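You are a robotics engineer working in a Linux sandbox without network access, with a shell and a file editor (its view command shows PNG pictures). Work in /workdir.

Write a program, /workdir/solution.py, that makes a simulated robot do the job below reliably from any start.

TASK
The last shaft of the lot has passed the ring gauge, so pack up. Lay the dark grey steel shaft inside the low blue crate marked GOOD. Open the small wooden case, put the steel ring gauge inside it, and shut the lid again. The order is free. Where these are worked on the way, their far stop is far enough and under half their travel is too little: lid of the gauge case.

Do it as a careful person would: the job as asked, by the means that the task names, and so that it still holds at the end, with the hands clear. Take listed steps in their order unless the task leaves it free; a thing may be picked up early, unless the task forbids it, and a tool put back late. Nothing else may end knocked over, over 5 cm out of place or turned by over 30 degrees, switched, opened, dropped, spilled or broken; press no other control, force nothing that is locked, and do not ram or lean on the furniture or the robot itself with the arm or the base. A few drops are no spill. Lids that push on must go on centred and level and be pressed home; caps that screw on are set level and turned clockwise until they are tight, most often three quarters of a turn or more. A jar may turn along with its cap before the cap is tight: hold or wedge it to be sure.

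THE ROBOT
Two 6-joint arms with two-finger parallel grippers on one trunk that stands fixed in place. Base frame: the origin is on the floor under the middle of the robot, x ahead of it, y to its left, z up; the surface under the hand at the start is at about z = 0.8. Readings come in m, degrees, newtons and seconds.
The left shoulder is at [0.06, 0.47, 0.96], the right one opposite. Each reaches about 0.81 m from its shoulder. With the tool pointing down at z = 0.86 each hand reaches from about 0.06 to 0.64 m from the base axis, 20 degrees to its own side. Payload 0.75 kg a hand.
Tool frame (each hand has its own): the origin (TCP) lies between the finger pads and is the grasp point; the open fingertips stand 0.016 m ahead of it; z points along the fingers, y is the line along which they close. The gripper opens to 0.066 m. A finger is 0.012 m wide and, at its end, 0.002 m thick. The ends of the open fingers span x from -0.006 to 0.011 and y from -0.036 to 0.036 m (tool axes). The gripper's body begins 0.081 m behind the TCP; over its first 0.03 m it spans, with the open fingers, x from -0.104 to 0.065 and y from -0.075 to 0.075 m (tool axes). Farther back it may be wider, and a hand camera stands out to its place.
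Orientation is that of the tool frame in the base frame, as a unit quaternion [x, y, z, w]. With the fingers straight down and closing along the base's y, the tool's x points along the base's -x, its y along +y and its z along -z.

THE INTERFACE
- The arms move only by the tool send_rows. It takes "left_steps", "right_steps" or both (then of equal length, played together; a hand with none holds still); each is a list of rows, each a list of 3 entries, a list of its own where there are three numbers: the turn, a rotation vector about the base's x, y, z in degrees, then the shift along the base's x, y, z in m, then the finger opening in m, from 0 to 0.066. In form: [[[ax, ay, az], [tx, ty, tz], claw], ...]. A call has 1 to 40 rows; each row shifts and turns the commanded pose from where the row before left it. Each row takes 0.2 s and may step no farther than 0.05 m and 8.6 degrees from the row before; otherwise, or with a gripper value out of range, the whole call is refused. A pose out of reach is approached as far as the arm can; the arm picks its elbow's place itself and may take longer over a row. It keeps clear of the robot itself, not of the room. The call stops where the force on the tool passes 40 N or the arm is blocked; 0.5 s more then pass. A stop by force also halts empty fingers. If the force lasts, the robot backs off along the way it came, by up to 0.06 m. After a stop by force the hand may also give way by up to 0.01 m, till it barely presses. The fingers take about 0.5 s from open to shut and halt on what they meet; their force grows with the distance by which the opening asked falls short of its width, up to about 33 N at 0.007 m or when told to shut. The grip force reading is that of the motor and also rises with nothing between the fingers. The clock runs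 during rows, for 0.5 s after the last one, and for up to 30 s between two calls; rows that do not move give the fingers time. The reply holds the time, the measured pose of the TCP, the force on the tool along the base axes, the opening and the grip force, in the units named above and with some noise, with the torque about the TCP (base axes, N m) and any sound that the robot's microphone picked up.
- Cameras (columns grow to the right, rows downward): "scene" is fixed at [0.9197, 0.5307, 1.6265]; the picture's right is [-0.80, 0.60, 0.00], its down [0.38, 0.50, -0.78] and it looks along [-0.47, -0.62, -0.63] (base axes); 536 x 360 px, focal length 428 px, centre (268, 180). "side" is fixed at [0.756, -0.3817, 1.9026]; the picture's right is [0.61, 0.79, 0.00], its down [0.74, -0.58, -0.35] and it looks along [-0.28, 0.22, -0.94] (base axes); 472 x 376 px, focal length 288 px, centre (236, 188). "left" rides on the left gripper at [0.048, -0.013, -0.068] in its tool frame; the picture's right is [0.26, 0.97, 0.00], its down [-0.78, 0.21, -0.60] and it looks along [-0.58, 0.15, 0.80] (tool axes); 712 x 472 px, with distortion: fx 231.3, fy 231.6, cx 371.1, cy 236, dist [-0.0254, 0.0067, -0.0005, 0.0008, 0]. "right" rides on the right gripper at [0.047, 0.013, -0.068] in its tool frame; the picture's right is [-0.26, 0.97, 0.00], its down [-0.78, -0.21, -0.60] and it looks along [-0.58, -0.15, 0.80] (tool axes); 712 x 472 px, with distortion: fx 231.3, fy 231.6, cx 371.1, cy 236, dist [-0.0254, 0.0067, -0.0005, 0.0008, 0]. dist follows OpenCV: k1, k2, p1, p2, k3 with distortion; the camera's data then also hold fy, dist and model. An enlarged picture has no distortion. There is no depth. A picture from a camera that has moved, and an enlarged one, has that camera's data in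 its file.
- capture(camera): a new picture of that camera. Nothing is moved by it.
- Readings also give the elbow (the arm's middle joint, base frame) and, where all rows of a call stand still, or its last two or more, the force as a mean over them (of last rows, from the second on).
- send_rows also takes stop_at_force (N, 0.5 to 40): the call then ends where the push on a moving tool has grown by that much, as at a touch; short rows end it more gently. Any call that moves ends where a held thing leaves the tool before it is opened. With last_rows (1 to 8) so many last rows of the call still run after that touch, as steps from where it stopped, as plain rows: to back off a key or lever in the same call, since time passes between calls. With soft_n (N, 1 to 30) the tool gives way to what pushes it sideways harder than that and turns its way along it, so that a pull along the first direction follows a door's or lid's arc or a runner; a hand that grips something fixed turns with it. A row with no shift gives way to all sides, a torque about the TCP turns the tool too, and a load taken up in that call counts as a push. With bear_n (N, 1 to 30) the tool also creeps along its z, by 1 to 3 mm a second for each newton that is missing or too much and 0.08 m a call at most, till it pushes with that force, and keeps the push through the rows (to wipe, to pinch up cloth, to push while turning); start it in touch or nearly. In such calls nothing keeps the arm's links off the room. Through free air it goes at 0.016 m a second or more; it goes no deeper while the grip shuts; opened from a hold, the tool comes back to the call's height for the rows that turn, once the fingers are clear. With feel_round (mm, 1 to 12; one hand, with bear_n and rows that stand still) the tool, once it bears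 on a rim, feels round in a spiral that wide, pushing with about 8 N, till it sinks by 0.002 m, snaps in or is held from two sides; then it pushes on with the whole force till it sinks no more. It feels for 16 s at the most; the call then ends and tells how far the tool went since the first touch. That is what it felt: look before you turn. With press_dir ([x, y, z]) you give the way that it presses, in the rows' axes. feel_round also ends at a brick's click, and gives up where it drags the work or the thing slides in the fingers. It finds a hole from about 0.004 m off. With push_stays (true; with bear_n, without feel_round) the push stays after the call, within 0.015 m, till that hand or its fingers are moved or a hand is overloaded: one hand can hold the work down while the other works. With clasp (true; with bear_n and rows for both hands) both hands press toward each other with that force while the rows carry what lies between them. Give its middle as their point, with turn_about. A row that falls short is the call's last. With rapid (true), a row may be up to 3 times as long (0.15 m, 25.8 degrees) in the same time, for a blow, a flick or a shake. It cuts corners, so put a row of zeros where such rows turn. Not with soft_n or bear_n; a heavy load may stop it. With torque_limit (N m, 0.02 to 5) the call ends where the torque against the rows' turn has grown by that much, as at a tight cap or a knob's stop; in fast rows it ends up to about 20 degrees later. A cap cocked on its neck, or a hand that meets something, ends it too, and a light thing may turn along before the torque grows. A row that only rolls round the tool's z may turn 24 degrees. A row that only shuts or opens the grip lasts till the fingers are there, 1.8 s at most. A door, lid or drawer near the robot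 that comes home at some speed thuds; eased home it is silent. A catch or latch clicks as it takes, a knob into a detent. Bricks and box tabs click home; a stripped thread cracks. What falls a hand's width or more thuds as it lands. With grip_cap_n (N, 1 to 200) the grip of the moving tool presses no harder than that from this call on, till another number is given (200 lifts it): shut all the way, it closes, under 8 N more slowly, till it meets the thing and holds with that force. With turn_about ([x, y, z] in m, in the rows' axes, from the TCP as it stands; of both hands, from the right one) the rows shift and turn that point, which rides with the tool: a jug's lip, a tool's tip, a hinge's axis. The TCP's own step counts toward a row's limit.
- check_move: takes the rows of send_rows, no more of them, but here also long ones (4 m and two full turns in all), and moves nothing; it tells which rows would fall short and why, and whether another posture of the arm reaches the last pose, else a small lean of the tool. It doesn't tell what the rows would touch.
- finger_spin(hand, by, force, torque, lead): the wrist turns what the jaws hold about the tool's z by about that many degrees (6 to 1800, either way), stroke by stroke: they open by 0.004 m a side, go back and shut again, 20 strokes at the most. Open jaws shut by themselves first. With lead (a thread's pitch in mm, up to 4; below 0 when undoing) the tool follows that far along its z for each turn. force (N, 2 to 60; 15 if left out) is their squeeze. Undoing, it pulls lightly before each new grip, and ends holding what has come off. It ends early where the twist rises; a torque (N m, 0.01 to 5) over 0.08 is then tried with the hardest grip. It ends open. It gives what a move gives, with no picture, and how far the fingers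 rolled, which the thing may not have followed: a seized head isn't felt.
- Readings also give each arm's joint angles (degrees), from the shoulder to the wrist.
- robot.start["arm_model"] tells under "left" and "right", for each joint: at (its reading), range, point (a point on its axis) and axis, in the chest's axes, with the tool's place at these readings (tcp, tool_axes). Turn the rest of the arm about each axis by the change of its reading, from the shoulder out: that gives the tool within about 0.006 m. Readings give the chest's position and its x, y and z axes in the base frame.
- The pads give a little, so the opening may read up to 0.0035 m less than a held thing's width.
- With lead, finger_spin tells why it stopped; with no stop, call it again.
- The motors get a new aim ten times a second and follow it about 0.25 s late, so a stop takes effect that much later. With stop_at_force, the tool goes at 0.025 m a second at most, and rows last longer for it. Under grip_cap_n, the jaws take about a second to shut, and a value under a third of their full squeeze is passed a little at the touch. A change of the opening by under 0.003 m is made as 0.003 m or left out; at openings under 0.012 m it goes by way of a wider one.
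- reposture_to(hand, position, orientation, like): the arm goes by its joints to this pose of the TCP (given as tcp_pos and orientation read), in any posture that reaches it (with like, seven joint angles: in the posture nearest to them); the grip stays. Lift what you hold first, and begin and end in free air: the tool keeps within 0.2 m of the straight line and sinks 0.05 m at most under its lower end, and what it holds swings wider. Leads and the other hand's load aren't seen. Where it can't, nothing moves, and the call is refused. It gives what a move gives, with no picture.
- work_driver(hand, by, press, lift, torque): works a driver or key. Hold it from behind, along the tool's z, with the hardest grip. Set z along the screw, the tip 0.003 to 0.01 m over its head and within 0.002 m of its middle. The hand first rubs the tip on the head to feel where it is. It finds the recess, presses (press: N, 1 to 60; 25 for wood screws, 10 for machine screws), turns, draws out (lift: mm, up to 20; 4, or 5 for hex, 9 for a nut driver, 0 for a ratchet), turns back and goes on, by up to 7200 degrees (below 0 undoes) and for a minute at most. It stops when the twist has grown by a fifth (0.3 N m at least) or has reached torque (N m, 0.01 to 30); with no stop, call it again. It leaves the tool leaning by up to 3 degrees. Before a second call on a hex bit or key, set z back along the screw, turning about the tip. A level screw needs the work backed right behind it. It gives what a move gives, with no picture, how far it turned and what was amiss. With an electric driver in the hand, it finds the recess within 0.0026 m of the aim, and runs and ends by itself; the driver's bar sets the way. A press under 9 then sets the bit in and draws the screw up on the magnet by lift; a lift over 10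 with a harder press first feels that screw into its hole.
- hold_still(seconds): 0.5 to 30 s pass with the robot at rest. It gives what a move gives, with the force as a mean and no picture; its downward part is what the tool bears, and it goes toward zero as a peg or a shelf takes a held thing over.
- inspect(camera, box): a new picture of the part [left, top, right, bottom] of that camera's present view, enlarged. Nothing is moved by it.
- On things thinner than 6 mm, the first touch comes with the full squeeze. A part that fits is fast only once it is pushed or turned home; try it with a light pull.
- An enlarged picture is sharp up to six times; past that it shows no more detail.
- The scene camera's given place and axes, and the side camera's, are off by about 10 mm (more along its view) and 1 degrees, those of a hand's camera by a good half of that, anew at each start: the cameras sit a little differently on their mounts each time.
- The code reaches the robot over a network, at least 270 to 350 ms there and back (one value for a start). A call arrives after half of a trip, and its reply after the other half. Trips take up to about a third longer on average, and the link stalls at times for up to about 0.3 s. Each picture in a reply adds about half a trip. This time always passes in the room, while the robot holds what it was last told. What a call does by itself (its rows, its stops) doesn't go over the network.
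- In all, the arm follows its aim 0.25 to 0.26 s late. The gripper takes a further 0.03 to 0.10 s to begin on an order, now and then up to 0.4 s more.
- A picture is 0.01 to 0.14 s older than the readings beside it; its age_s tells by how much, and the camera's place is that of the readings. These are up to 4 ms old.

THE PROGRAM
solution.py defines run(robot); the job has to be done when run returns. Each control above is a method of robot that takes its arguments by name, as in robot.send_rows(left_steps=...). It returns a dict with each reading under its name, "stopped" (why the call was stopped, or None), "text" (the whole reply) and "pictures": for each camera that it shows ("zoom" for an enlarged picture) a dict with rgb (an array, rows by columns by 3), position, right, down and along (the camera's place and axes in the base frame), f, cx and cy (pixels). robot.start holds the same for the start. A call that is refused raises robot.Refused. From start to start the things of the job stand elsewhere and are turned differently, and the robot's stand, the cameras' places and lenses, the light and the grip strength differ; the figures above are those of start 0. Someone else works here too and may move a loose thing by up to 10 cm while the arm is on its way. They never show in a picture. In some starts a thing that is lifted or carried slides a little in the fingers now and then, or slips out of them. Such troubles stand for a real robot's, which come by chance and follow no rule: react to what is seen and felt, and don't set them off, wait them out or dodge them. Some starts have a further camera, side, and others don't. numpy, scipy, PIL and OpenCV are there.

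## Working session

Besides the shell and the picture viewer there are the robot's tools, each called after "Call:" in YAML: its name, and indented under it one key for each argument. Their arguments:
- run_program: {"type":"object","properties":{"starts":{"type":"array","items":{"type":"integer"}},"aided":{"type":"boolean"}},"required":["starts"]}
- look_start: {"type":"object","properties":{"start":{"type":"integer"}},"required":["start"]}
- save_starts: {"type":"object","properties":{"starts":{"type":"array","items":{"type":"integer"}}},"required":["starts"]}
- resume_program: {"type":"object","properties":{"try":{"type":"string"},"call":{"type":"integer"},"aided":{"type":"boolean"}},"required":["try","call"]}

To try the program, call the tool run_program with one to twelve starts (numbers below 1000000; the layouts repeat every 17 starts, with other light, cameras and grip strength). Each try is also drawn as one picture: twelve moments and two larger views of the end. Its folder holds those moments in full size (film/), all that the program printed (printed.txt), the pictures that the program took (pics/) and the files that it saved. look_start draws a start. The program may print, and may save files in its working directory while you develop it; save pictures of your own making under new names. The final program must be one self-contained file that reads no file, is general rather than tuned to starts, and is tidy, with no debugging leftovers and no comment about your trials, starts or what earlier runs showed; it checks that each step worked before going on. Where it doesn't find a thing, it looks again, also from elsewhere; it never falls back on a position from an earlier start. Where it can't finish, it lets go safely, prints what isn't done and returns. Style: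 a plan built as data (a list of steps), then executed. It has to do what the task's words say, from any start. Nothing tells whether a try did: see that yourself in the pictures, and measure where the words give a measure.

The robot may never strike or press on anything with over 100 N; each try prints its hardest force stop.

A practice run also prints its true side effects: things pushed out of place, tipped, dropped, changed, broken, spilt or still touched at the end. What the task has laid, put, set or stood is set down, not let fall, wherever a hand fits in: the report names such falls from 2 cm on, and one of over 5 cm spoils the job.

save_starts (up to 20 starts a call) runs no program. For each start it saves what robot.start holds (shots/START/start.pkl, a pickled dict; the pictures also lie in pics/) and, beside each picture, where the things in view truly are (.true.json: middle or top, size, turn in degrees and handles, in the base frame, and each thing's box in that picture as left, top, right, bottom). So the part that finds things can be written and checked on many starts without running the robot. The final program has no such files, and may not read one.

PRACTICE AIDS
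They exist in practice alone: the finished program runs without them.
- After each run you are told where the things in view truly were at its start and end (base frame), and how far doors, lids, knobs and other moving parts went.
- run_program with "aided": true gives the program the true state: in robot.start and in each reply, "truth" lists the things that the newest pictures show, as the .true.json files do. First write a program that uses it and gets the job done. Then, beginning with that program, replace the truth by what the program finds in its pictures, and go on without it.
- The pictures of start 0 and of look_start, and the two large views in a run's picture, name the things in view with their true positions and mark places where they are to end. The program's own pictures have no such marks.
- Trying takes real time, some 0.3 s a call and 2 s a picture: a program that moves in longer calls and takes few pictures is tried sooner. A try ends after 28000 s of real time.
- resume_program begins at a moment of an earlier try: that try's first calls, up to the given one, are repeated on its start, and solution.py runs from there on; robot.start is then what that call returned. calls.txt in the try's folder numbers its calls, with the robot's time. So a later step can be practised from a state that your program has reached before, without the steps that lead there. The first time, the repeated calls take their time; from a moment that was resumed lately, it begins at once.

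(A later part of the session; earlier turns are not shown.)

Call:
run_program:
  starts: [40001,40002,40003,40004,40005,40006,40007,40008,40009]
  aided: false

```text
start 40001: the program ran to its end; ended at 273 s after 111 calls; force stops 0; side effects: none; picture: runs/033_start40001/film.png
truly, at the start (base frame, m): dark steel shaft middle [0.363, -0.212, 0.805], turned 70.0 degrees; crate for good shafts top [0.73, -0.27, 0.814], turned -90.0 degrees; lid of the gauge case middle [0.286, 0.155, 0.824], turned to -0.0 degrees (shut 0.0, open 105.0); 10 mm GO ring gauge middle [0.437, -0.021, 0.805], turned 125.0 degrees; gauge case top [0.286, 0.154, 0.806], turned 160.0 degrees; wooden gauge case middle [0.286, 0.154, 0.81], turned 160.0 degrees; dial needle middle [0.564, 0.07, 0.931], turned to -0.1 degrees (shut 0.0, open 576.0); dial arm middle [0.588, 0.066, 0.925], turned to -0.0 degrees (shut 0.0, open 100.0); dial plunger middle [0.575, 0.07, 0.874], slid to -0.0 (shut 0.0, open 0.008)
truly, at the end (base frame, m): dark steel shaft middle [0.696, -0.266, 0.819], turned -49.0 degrees; crate for good shafts top [0.73, -0.27, 0.814], turned -90.0 degrees; lid of the gauge case middle [0.287, 0.156, 0.824], turned to -0.0 degrees (shut 0.0, open 105.0); 10 mm GO ring gauge middle [0.291, 0.157, 0.811], turned 75.0 degrees; gauge case top [0.287, 0.155, 0.806], turned 159.0 degrees; wooden gauge case middle [0.287, 0.155, 0.81], turned 159.0 degrees; right bench drawer middle [0.393, -0.43, 0.652], slid to 0.0 (shut 0.0, open 0.34); reject crate middle [0.62, -0.59, 0.837], turned -90.0 degrees; steel shaft middle [0.651, 0.494, 0.805], turned -180.0 degrees; steel shaft middle [0.647, 0.525, 0.805], turned 180.0 degrees; steel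 shaft middle [0.659, 0.504, 0.805], turned -180.0 degrees; steel shaft middle [0.648, 0.546, 0.805], turned -180.0 degrees; steel shaft middle [0.647, 0.556, 0.805], turned -180.0 degrees; red-marked steel shaft middle [0.662, 0.515, 0.805], turned -180.0 degrees; steel shaft middle [0.662, 0.536, 0.805], turned -180.0 degrees; yellow-marked steel shaft middle [0.657, 0.565, 0.805], turned 180.0 degrees
truly, parts that move: lid of the gauge case turns from 0 (shut) to 105 (open) degrees: -0 at the start, -0 to 105 on the way, -0 at the end; dial needle turns from 0 (shut) to 576 (open) degrees: -0.1 at the start, -0.1 to -0.1 on the way, -0.1 at the end; dial arm turns from 0 (shut) to 100 (open) degrees: -0 at the start, -0 to -0 on the way, -0 at the end; dial plunger slides from 0 (shut) to 8 (open) mm: -0 at the start, -0 to -0 on the way, -0 at the end; right bench drawer slides from 0 (shut) to 340 (open) mm: 0 at the start, 0 to 0 on the way, 0 at the end; sliding jaw of the caliper slides from 0 (shut) to 130 (open) mm: 20 at the start, 20 to 20 on the way, 20 at the end
All is packed up.

start 40002: the program ran to its end; ended at 234 s after 107 calls; force stops 0; side effects: none; picture: runs/033_start40002/film.png
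truly, at the start (base frame, m): dark steel shaft middle [0.4, -0.077, 0.805], turned -57.0 degrees; crate for good shafts top [0.783, -0.318, 0.814], turned 88.0 degrees; lid of the gauge case middle [0.443, 0.23, 0.824], turned to -0.0 degrees (shut 0.0, open 105.0); 10 mm GO ring gauge middle [0.415, 0.085, 0.805], turned 143.0 degrees; gauge case top [0.442, 0.23, 0.806], turned 96.0 degrees; dial arm middle [0.588, 0.016, 0.925], turned to -0.0 degrees (shut 0.0, open 100.0); wooden gauge case middle [0.442, 0.23, 0.81], turned 96.0 degrees; steel shaft middle [0.608, -0.311, 0.819], turned 88.0 degrees; steel shaft middle [0.618, -0.312, 0.819], turned 88.0 degrees; steel shaft middle [0.629, -0.312, 0.819], turned 88.0 degrees
truly, at the end (base frame, m): dark steel shaft middle [0.756, -0.34, 0.819], turned -142.0 degrees; crate for good shafts top [0.783, -0.318, 0.814], turned 88.0 degrees; lid of the gauge case middle [0.44, 0.231, 0.824], turned to -0.0 degrees (shut 0.0, open 105.0); 10 mm GO ring gauge middle [0.443, 0.23, 0.811], turned -92.0 degrees; gauge case top [0.439, 0.231, 0.806], turned 96.0 degrees; wooden gauge case middle [0.439, 0.231, 0.81], turned 96.0 degrees; steel shaft middle [0.608, -0.311, 0.819], turned 88.0 degrees; steel shaft middle [0.618, -0.312, 0.819], turned 88.0 degrees; steel shaft middle [0.629, -0.312, 0.819], turned 88.0 degrees; steel shaft middle [0.647, 0.475, 0.805], turned 180.0 degrees; steel shaft middle [0.651, 0.444, 0.805], turned -180.0 degrees; steel shaft middle [0.648, 0.496, 0.805], turned -180.0 degrees; steel shaft middle [0.647, 0.506, 0.805], turned -180.0 degrees; steel shaft middle [0.659, 0.454, 0.805], turned -180.0 degrees; red-marked steel shaft middle [0.662, 0.465, 0.805], turned -180.0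 degrees; steel shaft middle [0.662, 0.486, 0.805], turned -180.0 degrees
truly, parts that move: lid of the gauge case turns from 0 (shut) to 105 (open) degrees: -0 at the start, -0 to 105 on the way, -0 at the end; dial arm turns from 0 (shut) to 100 (open) degrees: -0 at the start, -0 to -0 on the way, -0 at the end; dial needle turns from 0 (shut) to 576 (open) degrees: -0.1 at the start, -0.1 to -0.1 on the way, -0.1 at the end; dial plunger slides from 0 (shut) to 8 (open) mm: -0 at the start, -0 to -0 on the way, -0 at the end; digital scale tare button slides from 0 (shut) to 2 (open) mm: -0 at the start, -0 to -0 on the way, -0 at the end; sliding jaw of the caliper slides from 0 (shut) to 130 (open) mm: 20 at the start, 20 to 20 on the way, 20 at the end
All is packed up.

start 40003: the program ran to its end; ended at 454 s after 163 calls; force stops 0; side effects: none; picture: runs/033_start40003/film.png
truly, at the start (base frame, m): dark steel shaft middle [0.39, -0.239, 0.805], turned 15.0 degrees; crate for good shafts top [0.78, -0.32, 0.814], turned -90.0 degrees; lid of the gauge case middle [0.329, 0.037, 0.824], turned to -0.0 degrees (shut 0.0, open 105.0); 10 mm GO ring gauge middle [0.493, -0.163, 0.805], turned -97.0 degrees; gauge case top [0.328, 0.037, 0.806], turned 83.0 degrees; wooden gauge case middle [0.328, 0.037, 0.81], turned 83.0 degrees; dial needle middle [0.614, 0.02, 0.931], turned to -0.1 degrees (shut 0.0, open 576.0); dial arm middle [0.638, 0.016, 0.925], turned to -0.0 degrees (shut 0.0, open 100.0); dial plunger middle [0.625, 0.02, 0.874], slid to -0.0 (shut 0.0, open 0.008)
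truly, at the end (base frame, m): dark steel shaft middle [0.752, -0.329, 0.819], turned -39.0 degrees; crate for good shafts top [0.78, -0.32, 0.814], turned -90.0 degrees; lid of the gauge case middle [0.324, 0.041, 0.824], turned to -0.0 degrees (shut 0.0, open 105.0); gauge case top [0.323, 0.041, 0.806], turned 81.0 degrees; right bench drawer middle [0.443, -0.48, 0.652], slid to 0.0 (shut 0.0, open 0.34); steel shaft middle [0.697, 0.475, 0.805], turned 180.0 degrees; steel shaft middle [0.701, 0.444, 0.805], turned -180.0 degrees; steel shaft middle [0.698, 0.496, 0.805], turned -180.0 degrees; wooden gauge case middle [0.323, 0.041, 0.81], turned 81.0 degrees; steel shaft middle [0.697, 0.506, 0.805], turned -180.0 degrees; reject crate middle [0.67, -0.64, 0.837], turned -90.0 degrees; steel shaft middle [0.709, 0.454, 0.805], turned -180.0 degrees; red-marked steel shaft middle [0.712, 0.465, 0.805], turned -180.0 degrees
truly, parts that move: lid of the gauge case turns from 0 (shut) to 105 (open) degrees: -0 at the start, -0 to 105 on the way, -0 at the end; dial needle turns from 0 (shut) to 576 (open) degrees: -0.1 at the start, -0.1 to -0.1 on the way, -0.1 at the end; dial arm turns from 0 (shut) to 100 (open) degrees: -0 at the start, -0 to -0 on the way, -0 at the end; dial plunger slides from 0 (shut) to 8 (open) mm: -0 at the start, -0 to -0 on the way, -0 at the end; right bench drawer slides from 0 (shut) to 340 (open) mm: 0 at the start, 0 to 0 on the way, 0 at the end; digital scale tare button slides from 0 (shut) to 2 (open) mm: -0 at the start, -0 to -0 on the way, -0 at the end; sliding jaw of the caliper slides from 0 (shut) to 130 (open) mm: 20 at the start, 20 to 20 on the way, 20 at the end
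All is packed up.

start 40004: the program ran to its end; ended at 280 s after 114 calls; force stops 0; side effects: none; picture: runs/033_start40004/film.png
truly, at the start (base frame, m): dark steel shaft middle [0.433, -0.277, 0.805], turned -141.0 degrees; crate for good shafts top [0.78, -0.37, 0.814], turned -90.0 degrees; lid of the gauge case middle [0.359, 0.191, 0.824], turned to -0.0 degrees (shut 0.0, open 105.0); 10 mm GO ring gauge middle [0.532, -0.02, 0.805], turned -58.0 degrees; gauge case top [0.36, 0.191, 0.806], turned -72.0 degrees; wooden gauge case middle [0.36, 0.191, 0.81], turned -72.0 degrees; dial arm middle [0.638, -0.034, 0.925], turned to -0.0 degrees (shut 0.0, open 100.0); dial plunger middle [0.625, -0.03, 0.874], slid to -0.0 (shut 0.0, open 0.008)
truly, at the end (base frame, m): dark steel shaft middle [0.75, -0.378, 0.819], turned 135.0 degrees; crate for good shafts top [0.78, -0.37, 0.814], turned -90.0 degrees; lid of the gauge case middle [0.355, 0.187, 0.824], turned to -0.0 degrees (shut 0.0, open 105.0); 10 mm GO ring gauge middle [0.35, 0.182, 0.811], turned 8.0 degrees; gauge case top [0.356, 0.188, 0.806], turned -71.0 degrees; wooden gauge case middle [0.356, 0.188, 0.81], turned -71.0 degrees; right bench drawer middle [0.443, -0.53, 0.652], slid to 0.0 (shut 0.0, open 0.34); steel shaft middle [0.697, 0.425, 0.805], turned 180.0 degrees; steel shaft middle [0.697, 0.456, 0.805], turned -180.0 degrees; steel shaft middle [0.698, 0.446, 0.805], turned -180.0 degrees; steel shaft middle [0.701, 0.394, 0.805], turned -180.0 degrees; yellow-marked steel shaft middle [0.707, 0.465, 0.805], turned 180.0 degrees; steel shaft middle [0.709, 0.404, 0.805], turned -180.0 degrees; red-marked steel shaft middle [0.712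, 0.415, 0.805], turned -180.0 degrees; steel shaft middle [0.712, 0.436, 0.805], turned -180.0 degrees
truly, parts that move: lid of the gauge case turns from 0 (shut) to 105 (open) degrees: -0 at the start, -0 to 105 on the way, -0 at the end; dial arm turns from 0 (shut) to 100 (open) degrees: -0 at the start, -0 to -0 on the way, -0 at the end; dial plunger slides from 0 (shut) to 8 (open) mm: -0 at the start, -0 to -0 on the way, -0 at the end; left bench drawer slides from 0 (shut) to 340 (open) mm: 0 at the start, 0 to 0 on the way, 0 at the end; right bench drawer slides from 0 (shut) to 340 (open) mm: 0 at the start, 0 to 0 on the way, 0 at the end; dial needle turns from 0 (shut) to 576 (open) degrees: -0.1 at the start, -0.1 to -0.1 on the way, -0.1 at the end; sliding jaw of the caliper slides from 0 (shut) to 130 (open) mm: 20 at the start, 20 to 20 on the way, 20 at the end
All is packed up.

start 40005: the program ran to its end; ended at 261 s after 111 calls; force stops 0; side effects: none; picture: runs/033_start40005/film.png
truly, at the start (base frame, m): dark steel shaft middle [0.308, -0.141, 0.805], turned -94.0 degrees; crate for good shafts top [0.73, -0.27, 0.814], turned -90.0 degrees; lid of the gauge case middle [0.319, 0.116, 0.824], turned to -0.0 degrees (shut 0.0, open 105.0); 10 mm GO ring gauge middle [0.476, -0.024, 0.805], turned -79.0 degrees; gauge case top [0.319, 0.117, 0.806], turned -31.0 degrees; wooden gauge case middle [0.319, 0.117, 0.81], turned -31.0 degrees; dial needle middle [0.564, 0.07, 0.931], turned to -0.1 degrees (shut 0.0, open 576.0); dial arm middle [0.588, 0.066, 0.925], turned to -0.0 degrees (shut 0.0, open 100.0); dial plunger middle [0.575, 0.07, 0.874], slid to -0.0 (shut 0.0, open 0.008)
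truly, at the end (base frame, m): dark steel shaft middle [0.694, -0.267, 0.819], turned 129.0 degrees; crate for good shafts top [0.73, -0.27, 0.814], turned -90.0 degrees; lid of the gauge case middle [0.319, 0.115, 0.824], turned to -0.0 degrees (shut 0.0, open 105.0); 10 mm GO ring gauge middle [0.312, 0.109, 0.811], turned -61.0 degrees; gauge case top [0.319, 0.116, 0.806], turned -31.0 degrees; wooden gauge case middle [0.319, 0.116, 0.81], turned -31.0 degrees; steel shaft middle [0.651, 0.494, 0.805], turned -180.0 degrees; steel shaft middle [0.647, 0.525, 0.805], turned 180.0 degrees; reject crate middle [0.62, -0.59, 0.837], turned -90.0 degrees; steel shaft middle [0.659, 0.504, 0.805], turned -180.0 degrees; steel shaft middle [0.648, 0.546, 0.805], turned -180.0 degrees; steel shaft middle [0.647, 0.556, 0.805], turned -180.0 degrees; red-marked steel shaft middle [0.662, 0.515, 0.805], turned -180.0 degrees; steel shaft middle [0.662, 0.536, 0.805], turned -180.0 degrees; yellow-marked steel shaft middle [0.657, 0.565, 0.805], turned 180.0 degrees; dial arm middle [0.588, 0.066, 0.925], turned to -0.0 degrees (shut 0.0, open 100.0)
truly, parts that move: lid of the gauge case turns from 0 (shut) to 105 (open) degrees: -0 at the start, -0 to 105 on the way, -0 at the end; dial needle turns from 0 (shut) to 576 (open) degrees: -0.1 at the start, -0.1 to -0.1 on the way, -0.1 at the end; dial arm turns from 0 (shut) to 100 (open) degrees: -0 at the start, -0 to -0 on the way, -0 at the end; dial plunger slides from 0 (shut) to 8 (open) mm: -0 at the start, -0 to -0 on the way, -0 at the end; sliding jaw of the caliper slides from 0 (shut) to 130 (open) mm: 20 at the start, 20 to 20 on the way, 20 at the end
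All is packed up.

start 40006: the program ran to its end; ended at 325 s after 153 calls; force stops 0; side effects: none; picture: runs/033_start40006/film.png
truly, at the start (base frame, m): dark steel shaft middle [0.329, -0.269, 0.805], turned 32.0 degrees; crate for good shafts top [0.73, -0.32, 0.814], turned -90.0 degrees; lid of the gauge case middle [0.434, 0.073, 0.824], turned to -0.0 degrees (shut 0.0, open 105.0); 10 mm GO ring gauge middle [0.353, -0.147, 0.805], turned -68.0 degrees; gauge case top [0.435, 0.073, 0.806], turned -136.0 degrees; wooden gauge case middle [0.435, 0.073, 0.81], turned -136.0 degrees; dial needle middle [0.564, 0.02, 0.931], turned to -0.1 degrees (shut 0.0, open 576.0); dial arm middle [0.588, 0.016, 0.925], turned to -0.0 degrees (shut 0.0, open 100.0); dial plunger middle [0.575, 0.02, 0.874], slid to -0.0 (shut 0.0, open 0.008); crate for good shafts middle [0.73, -0.32, 0.837], turned -90.0 degrees
truly, at the end (base frame, m): dark steel shaft middle [0.694, -0.313, 0.819], turned -49.0 degrees; crate for good shafts top [0.73, -0.32, 0.814], turned -90.0 degrees; lid of the gauge case middle [0.432, 0.071, 0.824], turned to -0.0 degrees (shut 0.0, open 105.0); 10 mm GO ring gauge middle [0.431, 0.073, 0.811], turned -57.0 degrees; gauge case top [0.433, 0.071, 0.806], turned -133.0 degrees; steel shaft middle [0.651, 0.444, 0.805], turned 180.0 degrees; steel shaft middle [0.647, 0.475, 0.805], turned 180.0 degrees; steel shaft middle [0.648, 0.495, 0.805], turned 180.0 degrees; steel shaft middle [0.647, 0.506, 0.805], turned 180.0 degrees; steel shaft middle [0.659, 0.454, 0.805], turned 180.0 degrees; red-marked steel shaft middle [0.662, 0.465, 0.805], turned 180.0 degrees; reject crate middle [0.62, -0.64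, 0.837], turned -90.0 degrees; steel shaft middle [0.662, 0.485, 0.805], turned 180.0 degrees; yellow-marked steel shaft middle [0.657, 0.515, 0.805], turned 180.0 degrees; wooden gauge case middle [0.433, 0.071, 0.81], turned -133.0 degrees
truly, parts that move: lid of the gauge case turns from 0 (shut) to 105 (open) degrees: -0 at the start, -0 to 105 on the way, -0 at the end; dial needle turns from 0 (shut) to 576 (open) degrees: -0.1 at the start, -0.1 to -0.1 on the way, -0.1 at the end; dial arm turns from 0 (shut) to 100 (open) degrees: -0 at the start, -0 to -0 on the way, -0 at the end; dial plunger slides from 0 (shut) to 8 (open) mm: -0 at the start, -0 to -0 on the way, -0 at the end; sliding jaw of the caliper slides from 0 (shut) to 130 (open) mm: 20 at the start, 20 to 20 on the way, 20 at the end
All is packed up.

start 40007: the program ran to its end; ended at 272 s after 110 calls; force stops 0; side effects: none; picture: runs/033_start40007/film.png
truly, at the start (base frame, m): dark steel shaft middle [0.266, -0.088, 0.805], turned 72.0 degrees; crate for good shafts top [0.73, -0.37, 0.814], turned -90.0 degrees; lid of the gauge case middle [0.345, 0.172, 0.824], turned to -0.0 degrees (shut 0.0, open 105.0); 10 mm GO ring gauge middle [0.415, -0.075, 0.805], turned -19.0 degrees; gauge case top [0.344, 0.173, 0.806], turned 55.0 degrees; wooden gauge case middle [0.344, 0.173, 0.81], turned 55.0 degrees; dial needle middle [0.564, -0.03, 0.931], turned to -0.1 degrees (shut 0.0, open 576.0); dial arm middle [0.588, -0.034, 0.925], turned to -0.0 degrees (shut 0.0, open 100.0); dial plunger middle [0.575, -0.03, 0.874], slid to -0.0 (shut 0.0, open 0.008)
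truly, at the end (base frame, m): dark steel shaft middle [0.696, -0.372, 0.819], turned -50.0 degrees; crate for good shafts top [0.73, -0.37, 0.814], turned -90.0 degrees; lid of the gauge case middle [0.341, 0.168, 0.824], turned to -0.0 degrees (shut 0.0, open 105.0); 10 mm GO ring gauge middle [0.347, 0.166, 0.811], turned -157.0 degrees; gauge case top [0.34, 0.169, 0.806], turned 55.0 degrees; wooden gauge case middle [0.34, 0.169, 0.81], turned 55.0 degrees; steel shaft middle [0.647, 0.425, 0.805], turned 180.0 degrees; steel shaft middle [0.647, 0.456, 0.805], turned 180.0 degrees; steel shaft middle [0.648, 0.445, 0.805], turned 180.0 degrees; steel shaft middle [0.651, 0.394, 0.805], turned 180.0 degrees; yellow-marked steel shaft middle [0.657, 0.465, 0.805], turned 180.0 degrees; steel shaft middle [0.659, 0.404, 0.805], turned 180.0 degrees; red-marked steel shaft middle [0.662, 0.415, 0.805], turned 180.0 degrees; steel shaft middle [0.662, 0.435, 0.805], turned 180.0 degrees; reject crate middle [0.62, -0.69, 0.837], turned -90.0 degrees
truly, parts that move: lid of the gauge case turns from 0 (shut) to 105 (open) degrees: -0 at the start, -0 to 101.3 on the way, -0 at the end; dial needle turns from 0 (shut) to 576 (open) degrees: -0.1 at the start, -0.1 to -0.1 on the way, -0.1 at the end; dial arm turns from 0 (shut) to 100 (open) degrees: -0 at the start, -0 to -0 on the way, -0 at the end; dial plunger slides from 0 (shut) to 8 (open) mm: -0 at the start, -0 to -0 on the way, -0 at the end; sliding jaw of the caliper slides from 0 (shut) to 130 (open) mm: 20 at the start, 20 to 20 on the way, 20 at the end; right bench drawer slides from 0 (shut) to 340 (open) mm: 0 at the start, 0 to 0 on the way, 0 at the end
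All is packed up.

start 40008: the program ran to its end; ended at 254 s after 108 calls; force stops 0; side effects: none; picture: runs/033_start40008/film.png
truly, at the start (base frame, m): dark steel shaft middle [0.371, -0.177, 0.805], turned 11.0 degrees; crate for good shafts top [0.73, -0.32, 0.814], turned -90.0 degrees; lid of the gauge case middle [0.284, 0.086, 0.824], turned to -0.0 degrees (shut 0.0, open 105.0); 10 mm GO ring gauge middle [0.416, -0.022, 0.805], turned -73.0 degrees; gauge case top [0.284, 0.087, 0.806], turned -16.0 degrees; wooden gauge case middle [0.284, 0.087, 0.81], turned -16.0 degrees; dial arm middle [0.588, 0.016, 0.925], turned to -0.0 degrees (shut 0.0, open 100.0); dial plunger middle [0.575, 0.02, 0.874], slid to -0.0 (shut 0.0, open 0.008); crate for good shafts middle [0.73, -0.32, 0.837], turned -90.0 degrees
truly, at the end (base frame, m): dark steel shaft middle [0.692, -0.316, 0.819], turned -49.0 degrees; crate for good shafts top [0.73, -0.32, 0.814], turned -90.0 degrees; lid of the gauge case middle [0.291, 0.088, 0.824], turned to -0.0 degrees (shut 0.0, open 105.0); 10 mm GO ring gauge middle [0.291, 0.085, 0.811], turned -50.0 degrees; gauge case top [0.291, 0.089, 0.806], turned -17.0 degrees; steel shaft middle [0.651, 0.444, 0.805], turned 180.0 degrees; steel shaft middle [0.647, 0.475, 0.805], turned 180.0 degrees; steel shaft middle [0.648, 0.495, 0.805], turned 180.0 degrees; steel shaft middle [0.647, 0.506, 0.805], turned 180.0 degrees; steel shaft middle [0.659, 0.454, 0.805], turned 180.0 degrees; red-marked steel shaft middle [0.662, 0.465, 0.805], turned 180.0 degrees; wooden gauge case middle [0.291, 0.089, 0.81], turned -17.0 degrees; steel shaft middle [0.662, 0.485, 0.805], turned 180.0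 degrees; yellow-marked steel shaft middle [0.657, 0.515, 0.805], turned 180.0 degrees; reject crate middle [0.62, -0.64, 0.837], turned -90.0 degrees
truly, parts that move: lid of the gauge case turns from 0 (shut) to 105 (open) degrees: -0 at the start, -0 to 105 on the way, -0 at the end; dial arm turns from 0 (shut) to 100 (open) degrees: -0 at the start, -0 to -0 on the way, -0 at the end; dial plunger slides from 0 (shut) to 8 (open) mm: -0 at the start, -0 to -0 on the way, -0 at the end; dial needle turns from 0 (shut) to 576 (open) degrees: -0.1 at the start, -0.1 to -0.1 on the way, -0.1 at the end; sliding jaw of the caliper slides from 0 (shut) to 130 (open) mm: 20 at the start, 20 to 20 on the way, 20 at the end
All is packed up.

start 40009: the program ran to its end; ended at 264 s after 109 calls; force stops 0; side effects: none; picture: runs/033_start40009/film.png
truly, at the start (base frame, m): dark steel shaft middle [0.285, -0.216, 0.805], turned 77.0 degrees; crate for good shafts top [0.73, -0.37, 0.814], turned -90.0 degrees; lid of the gauge case middle [0.361, 0.132, 0.824], turned to -0.0 degrees (shut 0.0, open 105.0); 10 mm GO ring gauge middle [0.407, -0.09, 0.805], turned -106.0 degrees; gauge case top [0.361, 0.133, 0.806], turned -16.0 degrees; wooden gauge case middle [0.361, 0.133, 0.81], turned -16.0 degrees; dial needle middle [0.564, -0.03, 0.931], turned to -0.1 degrees (shut 0.0, open 576.0); dial arm middle [0.588, -0.034, 0.925], turned to -0.0 degrees (shut 0.0, open 100.0); dial plunger middle [0.575, -0.03, 0.874], slid to -0.0 (shut 0.0, open 0.008)
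truly, at the end (base frame, m): dark steel shaft middle [0.692, -0.366, 0.819], turned -50.0 degrees; crate for good shafts top [0.73, -0.37, 0.814], turned -90.0 degrees; lid of the gauge case middle [0.362, 0.132, 0.824], turned to -0.0 degrees (shut 0.0, open 105.0); 10 mm GO ring gauge middle [0.362, 0.126, 0.811], turned 29.0 degrees; gauge case top [0.362, 0.133, 0.806], turned -16.0 degrees; wooden gauge case middle [0.362, 0.133, 0.81], turned -16.0 degrees; steel shaft middle [0.647, 0.425, 0.805], turned 180.0 degrees; steel shaft middle [0.647, 0.456, 0.805], turned 180.0 degrees; steel shaft middle [0.648, 0.445, 0.805], turned 180.0 degrees; steel shaft middle [0.651, 0.394, 0.805], turned 180.0 degrees; yellow-marked steel shaft middle [0.657, 0.465, 0.805], turned 180.0 degrees; steel shaft middle [0.659, 0.404, 0.805], turned 180.0 degrees; red-marked steel shaft middle [0.662, 0.415, 0.805], turned 180.0 degrees; steel shaft middle [0.662, 0.435, 0.805], turned 180.0 degrees; reject crate middle [0.62, -0.69, 0.837], turned -90.0 degrees; crate for good shafts middle [0.73, -0.37, 0.837], turned -90.0 degrees
truly, parts that move: lid of the gauge case turns from 0 (shut) to 105 (open) degrees: -0 at the start, -0 to 105 on the way, -0 at the end; dial needle turns from 0 (shut) to 576 (open) degrees: -0.1 at the start, -0.1 to -0.1 on the way, -0.1 at the end; dial arm turns from 0 (shut) to 100 (open) degrees: -0 at the start, -0 to -0 on the way, -0 at the end; dial plunger slides from 0 (shut) to 8 (open) mm: -0 at the start, -0 to -0 on the way, -0 at the end; right bench drawer slides from 0 (shut) to 340 (open) mm: 0 at the start, 0 to 0 on the way, 0 at the end; sliding jaw of the caliper slides from 0 (shut) to 130 (open) mm: 20 at the start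, 20 to 20 on the way, 20 at the end
All is packed up.
```

View /workdir/runs/033_start40003/film.png

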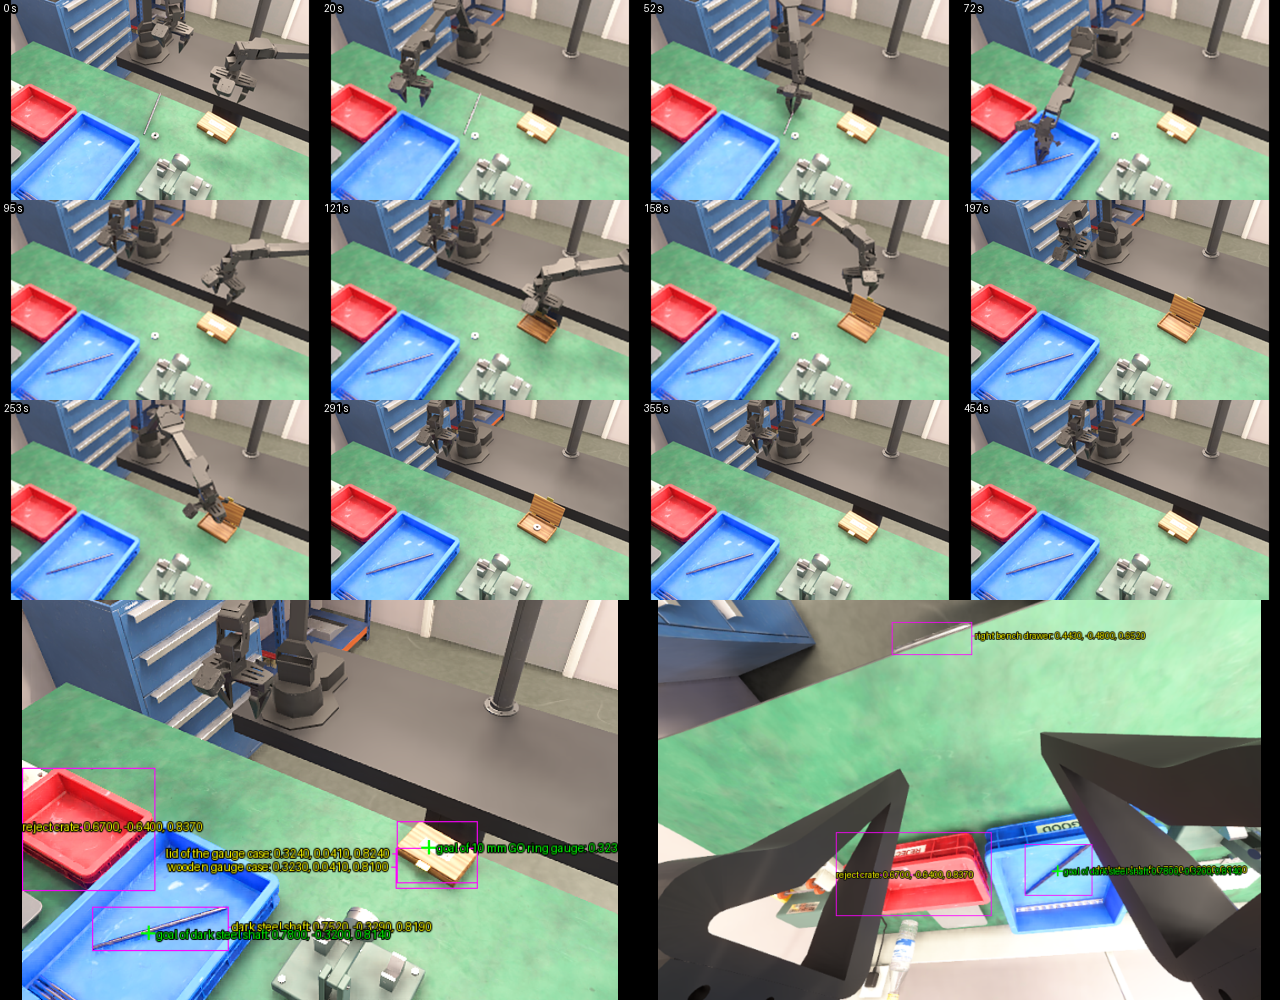

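```bash
cd /workdir/runs/033_start40003 && ls . pics film && cat printed.txt && cut -c1-170 calls.txt | tail -115
```

```text
.:
calls.txt
film
film.png
pics
printed.txt
solution.py

film:
00_0s.png
01_20s.png
02_52s.png
03_72s.png
04_95s.png
05_121s.png
06_158s.png
07_197s.png
08_253s.png
09_291s.png
10_355s.png
11_454s.png

pics:
000_left.json
000_left.png
000_right.json
000_right.png
000_scene.json
000_scene.png
000_side.json
000_side.png
003_left.json
003_left.png
006_right.json
006_right.png
007_scene.json
007_scene.png
008_side.json
008_side.png
011_right.json
011_right.png
014_right.json
014_right.png
018_right.json
018_right.png
021_right.json
021_right.png
029_right.json
029_right.png
041_right.json
041_right.png
043_right.json
043_right.png
049_left.json
049_left.png
053_left.json
053_left.png
055_left.json
055_left.png
077_left.json
077_left.png
081_right.json
081_right.png
084_right.json
084_right.png
088_right.json
088_right.png
090_right.json
090_right.png
098_right.json
098_right.png
101_scene.json
101_scene.png
102_side.json
102_side.png
104_right.json
104_right.png
107_right.json
107_right.png
109_right.json
109_right.png
112_right.json
112_right.png
114_right.json
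114_right.png
117_right.json
117_right.png
119_right.json
119_right.png
122_right.json
122_right.png
132_left.json
132_left.png
134_left.json
134_left.png
137_scene.json
137_scene.png
138_side.json
138_side.png
140_left.json
140_left.png
142_left.json
142_left.png
146_left.json
146_left.png
148_left.json
148_left.png
166_left.json
166_left.png
168_scene.json
168_scene.png
169_side.json
169_side.png
171_left.json
171_left.png
173_left.json
173_left.png
178_right.json
178_right.png
180_right.json
180_right.png
182_right.json
182_right.png
186_left.json
186_left.png
188_left.json
188_left.png
191_right.json
191_right.png
194_right.json
194_right.png
196_right.json
196_right.png
199_left.json
199_left.png
All is packed up.
49 122.2 s send_rows
50 124.0 s send_rows
51 125.6 s send_rows
52 127.3 s send_rows
53 128.8 s send_rows
54 130.5 s send_rows
55 133.5 s send_rows
56 135.0 s send_rows
57 135.3 s capture
58 143.7 s send_rows
59 149.4 s send_rows
60 149.8 s capture
61 157.6 s send_rows
62 158.0 s capture
63 161.7 s send_rows
64 168.8 s send_rows
65 169.1 s capture
66 170.9 s send_rows
67 171.3 s capture
68 172.9 s send_rows
69 174.7 s send_rows
70 176.0 s send_rows
71 178.0 s send_rows
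72 179.5 s send_rows
73 186.9 s send_rows
74 187.3 s capture
75 196.3 s send_rows
76 196.6 s capture
77 197.2 s capture
78 206.1 s send_rows
79 206.4 s capture
80 210.7 s send_rows
81 211.0 s capture
82 220.0 s send_rows
83 220.4 s capture
84 226.4 s send_rows
85 226.8 s capture
86 233.5 s send_rows
87 233.9 s capture
88 239.1 s send_rows
89 239.4 s capture
90 244.6 s send_rows
91 245.0 s capture
92 253.0 s send_rows
93 253.4 s capture
94 255.6 s send_rows
95 256.9 s send_rows
96 258.8 s send_rows
97 260.2 s send_rows
98 261.6 s send_rows
99 263.3 s send_rows
100 271.4 s send_rows
101 277.7 s send_rows
102 278.1 s capture
103 281.8 s send_rows
104 282.2 s capture
105 290.5 s send_rows
106 290.8 s capture
107 291.4 s capture
108 299.4 s send_rows
109 299.8 s capture
110 303.9 s send_rows
111 304.3 s capture
112 308.4 s send_rows
113 311.3 s send_rows
114 311.7 s capture
115 314.6 s send_rows
116 314.9 s capture
117 317.4 s send_rows
118 318.7 s send_rows
119 323.0 s send_rows
120 324.7 s send_rows
121 326.4 s send_rows
122 328.1 s send_rows
123 329.7 s send_rows
124 331.2 s send_rows
125 332.7 s send_rows
126 334.0 s send_rows
127 335.5 s send_rows
128 337.0 s send_rows
129 338.5 s send_rows
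130 342.7 s send_rows
131 344.2 s send_rows
132 344.5 s capture
133 354.8 s send_rows
134 355.2 s capture
135 355.7 s capture
136 363.9 s send_rows
137 364.2 s capture
138 369.9 s send_rows
139 370.3 s capture
140 380.2 s send_rows
141 383.7 s send_rows
142 385.1 s send_rows
143 385.5 s capture
144 391.4 s send_rows
145 391.7 s capture
146 398.1 s send_rows
147 398.4 s capture
148 406.9 s send_rows
149 411.6 s send_rows
150 412.0 s capture
151 418.5 s send_rows
152 418.8 s capture
153 423.9 s send_rows
154 427.4 s send_rows
155 427.7 s capture
156 432.0 s send_rows
157 432.4 s capture
158 436.7 s send_rows
159 437.0 s capture
160 443.1 s send_rows
161 447.9 s send_rows
162 448.2 s capture
163 454.1 s send_rows
```

```bash
cd /workdir/runs/033_start40003/pics && python3 -c "
import cv2,numpy as np
names=['049_left','077_left','081_right','098_right','104_right','107_right','119_right','122_right','166_left','171_left','173_left','199_left']
ims=[]
for n in names:
    im=cv2.imread(n+'.png'); im=cv2.resize(im,(534,354)); cv2.putText(im,n,(5,20),0,0.7,(0,0,255),2); ims.append(im)
cv2.imwrite('/workdir/dev/m40003.png',np.vstack([np.hstack(ims[i:i+3]) for i in range(0,12,3)]))
"; ls /workdir/dev /workdir/dev/p
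```

```text
/workdir/dev:
a.png
armerr.pkl
armerr.py
b.png
bi.sh
build.sh
cmp.py
crop.py
ed.py
ev.py
exp_base.py
fing.py
gg.py
hyst.py
inject.py
jm.py
keep.py
l.sh
lag.py
lib.py
m40003.png
m_scene0.png
m_scene1.png
m_side0.png
m_side1.png
mont.py
o1.py
o1.txt
o2.txt
p
p_013
p_v1
p_v2
p_v3
p_v4
relook.py
replay.py
ringgal.py
rows.txt
rp.py
s.sh
summ.py
sw.py
t1.py
t_b13.py
t_fric.py
t_rand.py
t_reach.py
t_reach2.py
t_search.py
tab.py
tail.py
tail_v1.py
v0.py
wr.py

/workdir/dev/p:
1_geo.py
2_things.py
3_view.py
4_arm.py
5_job.py
```

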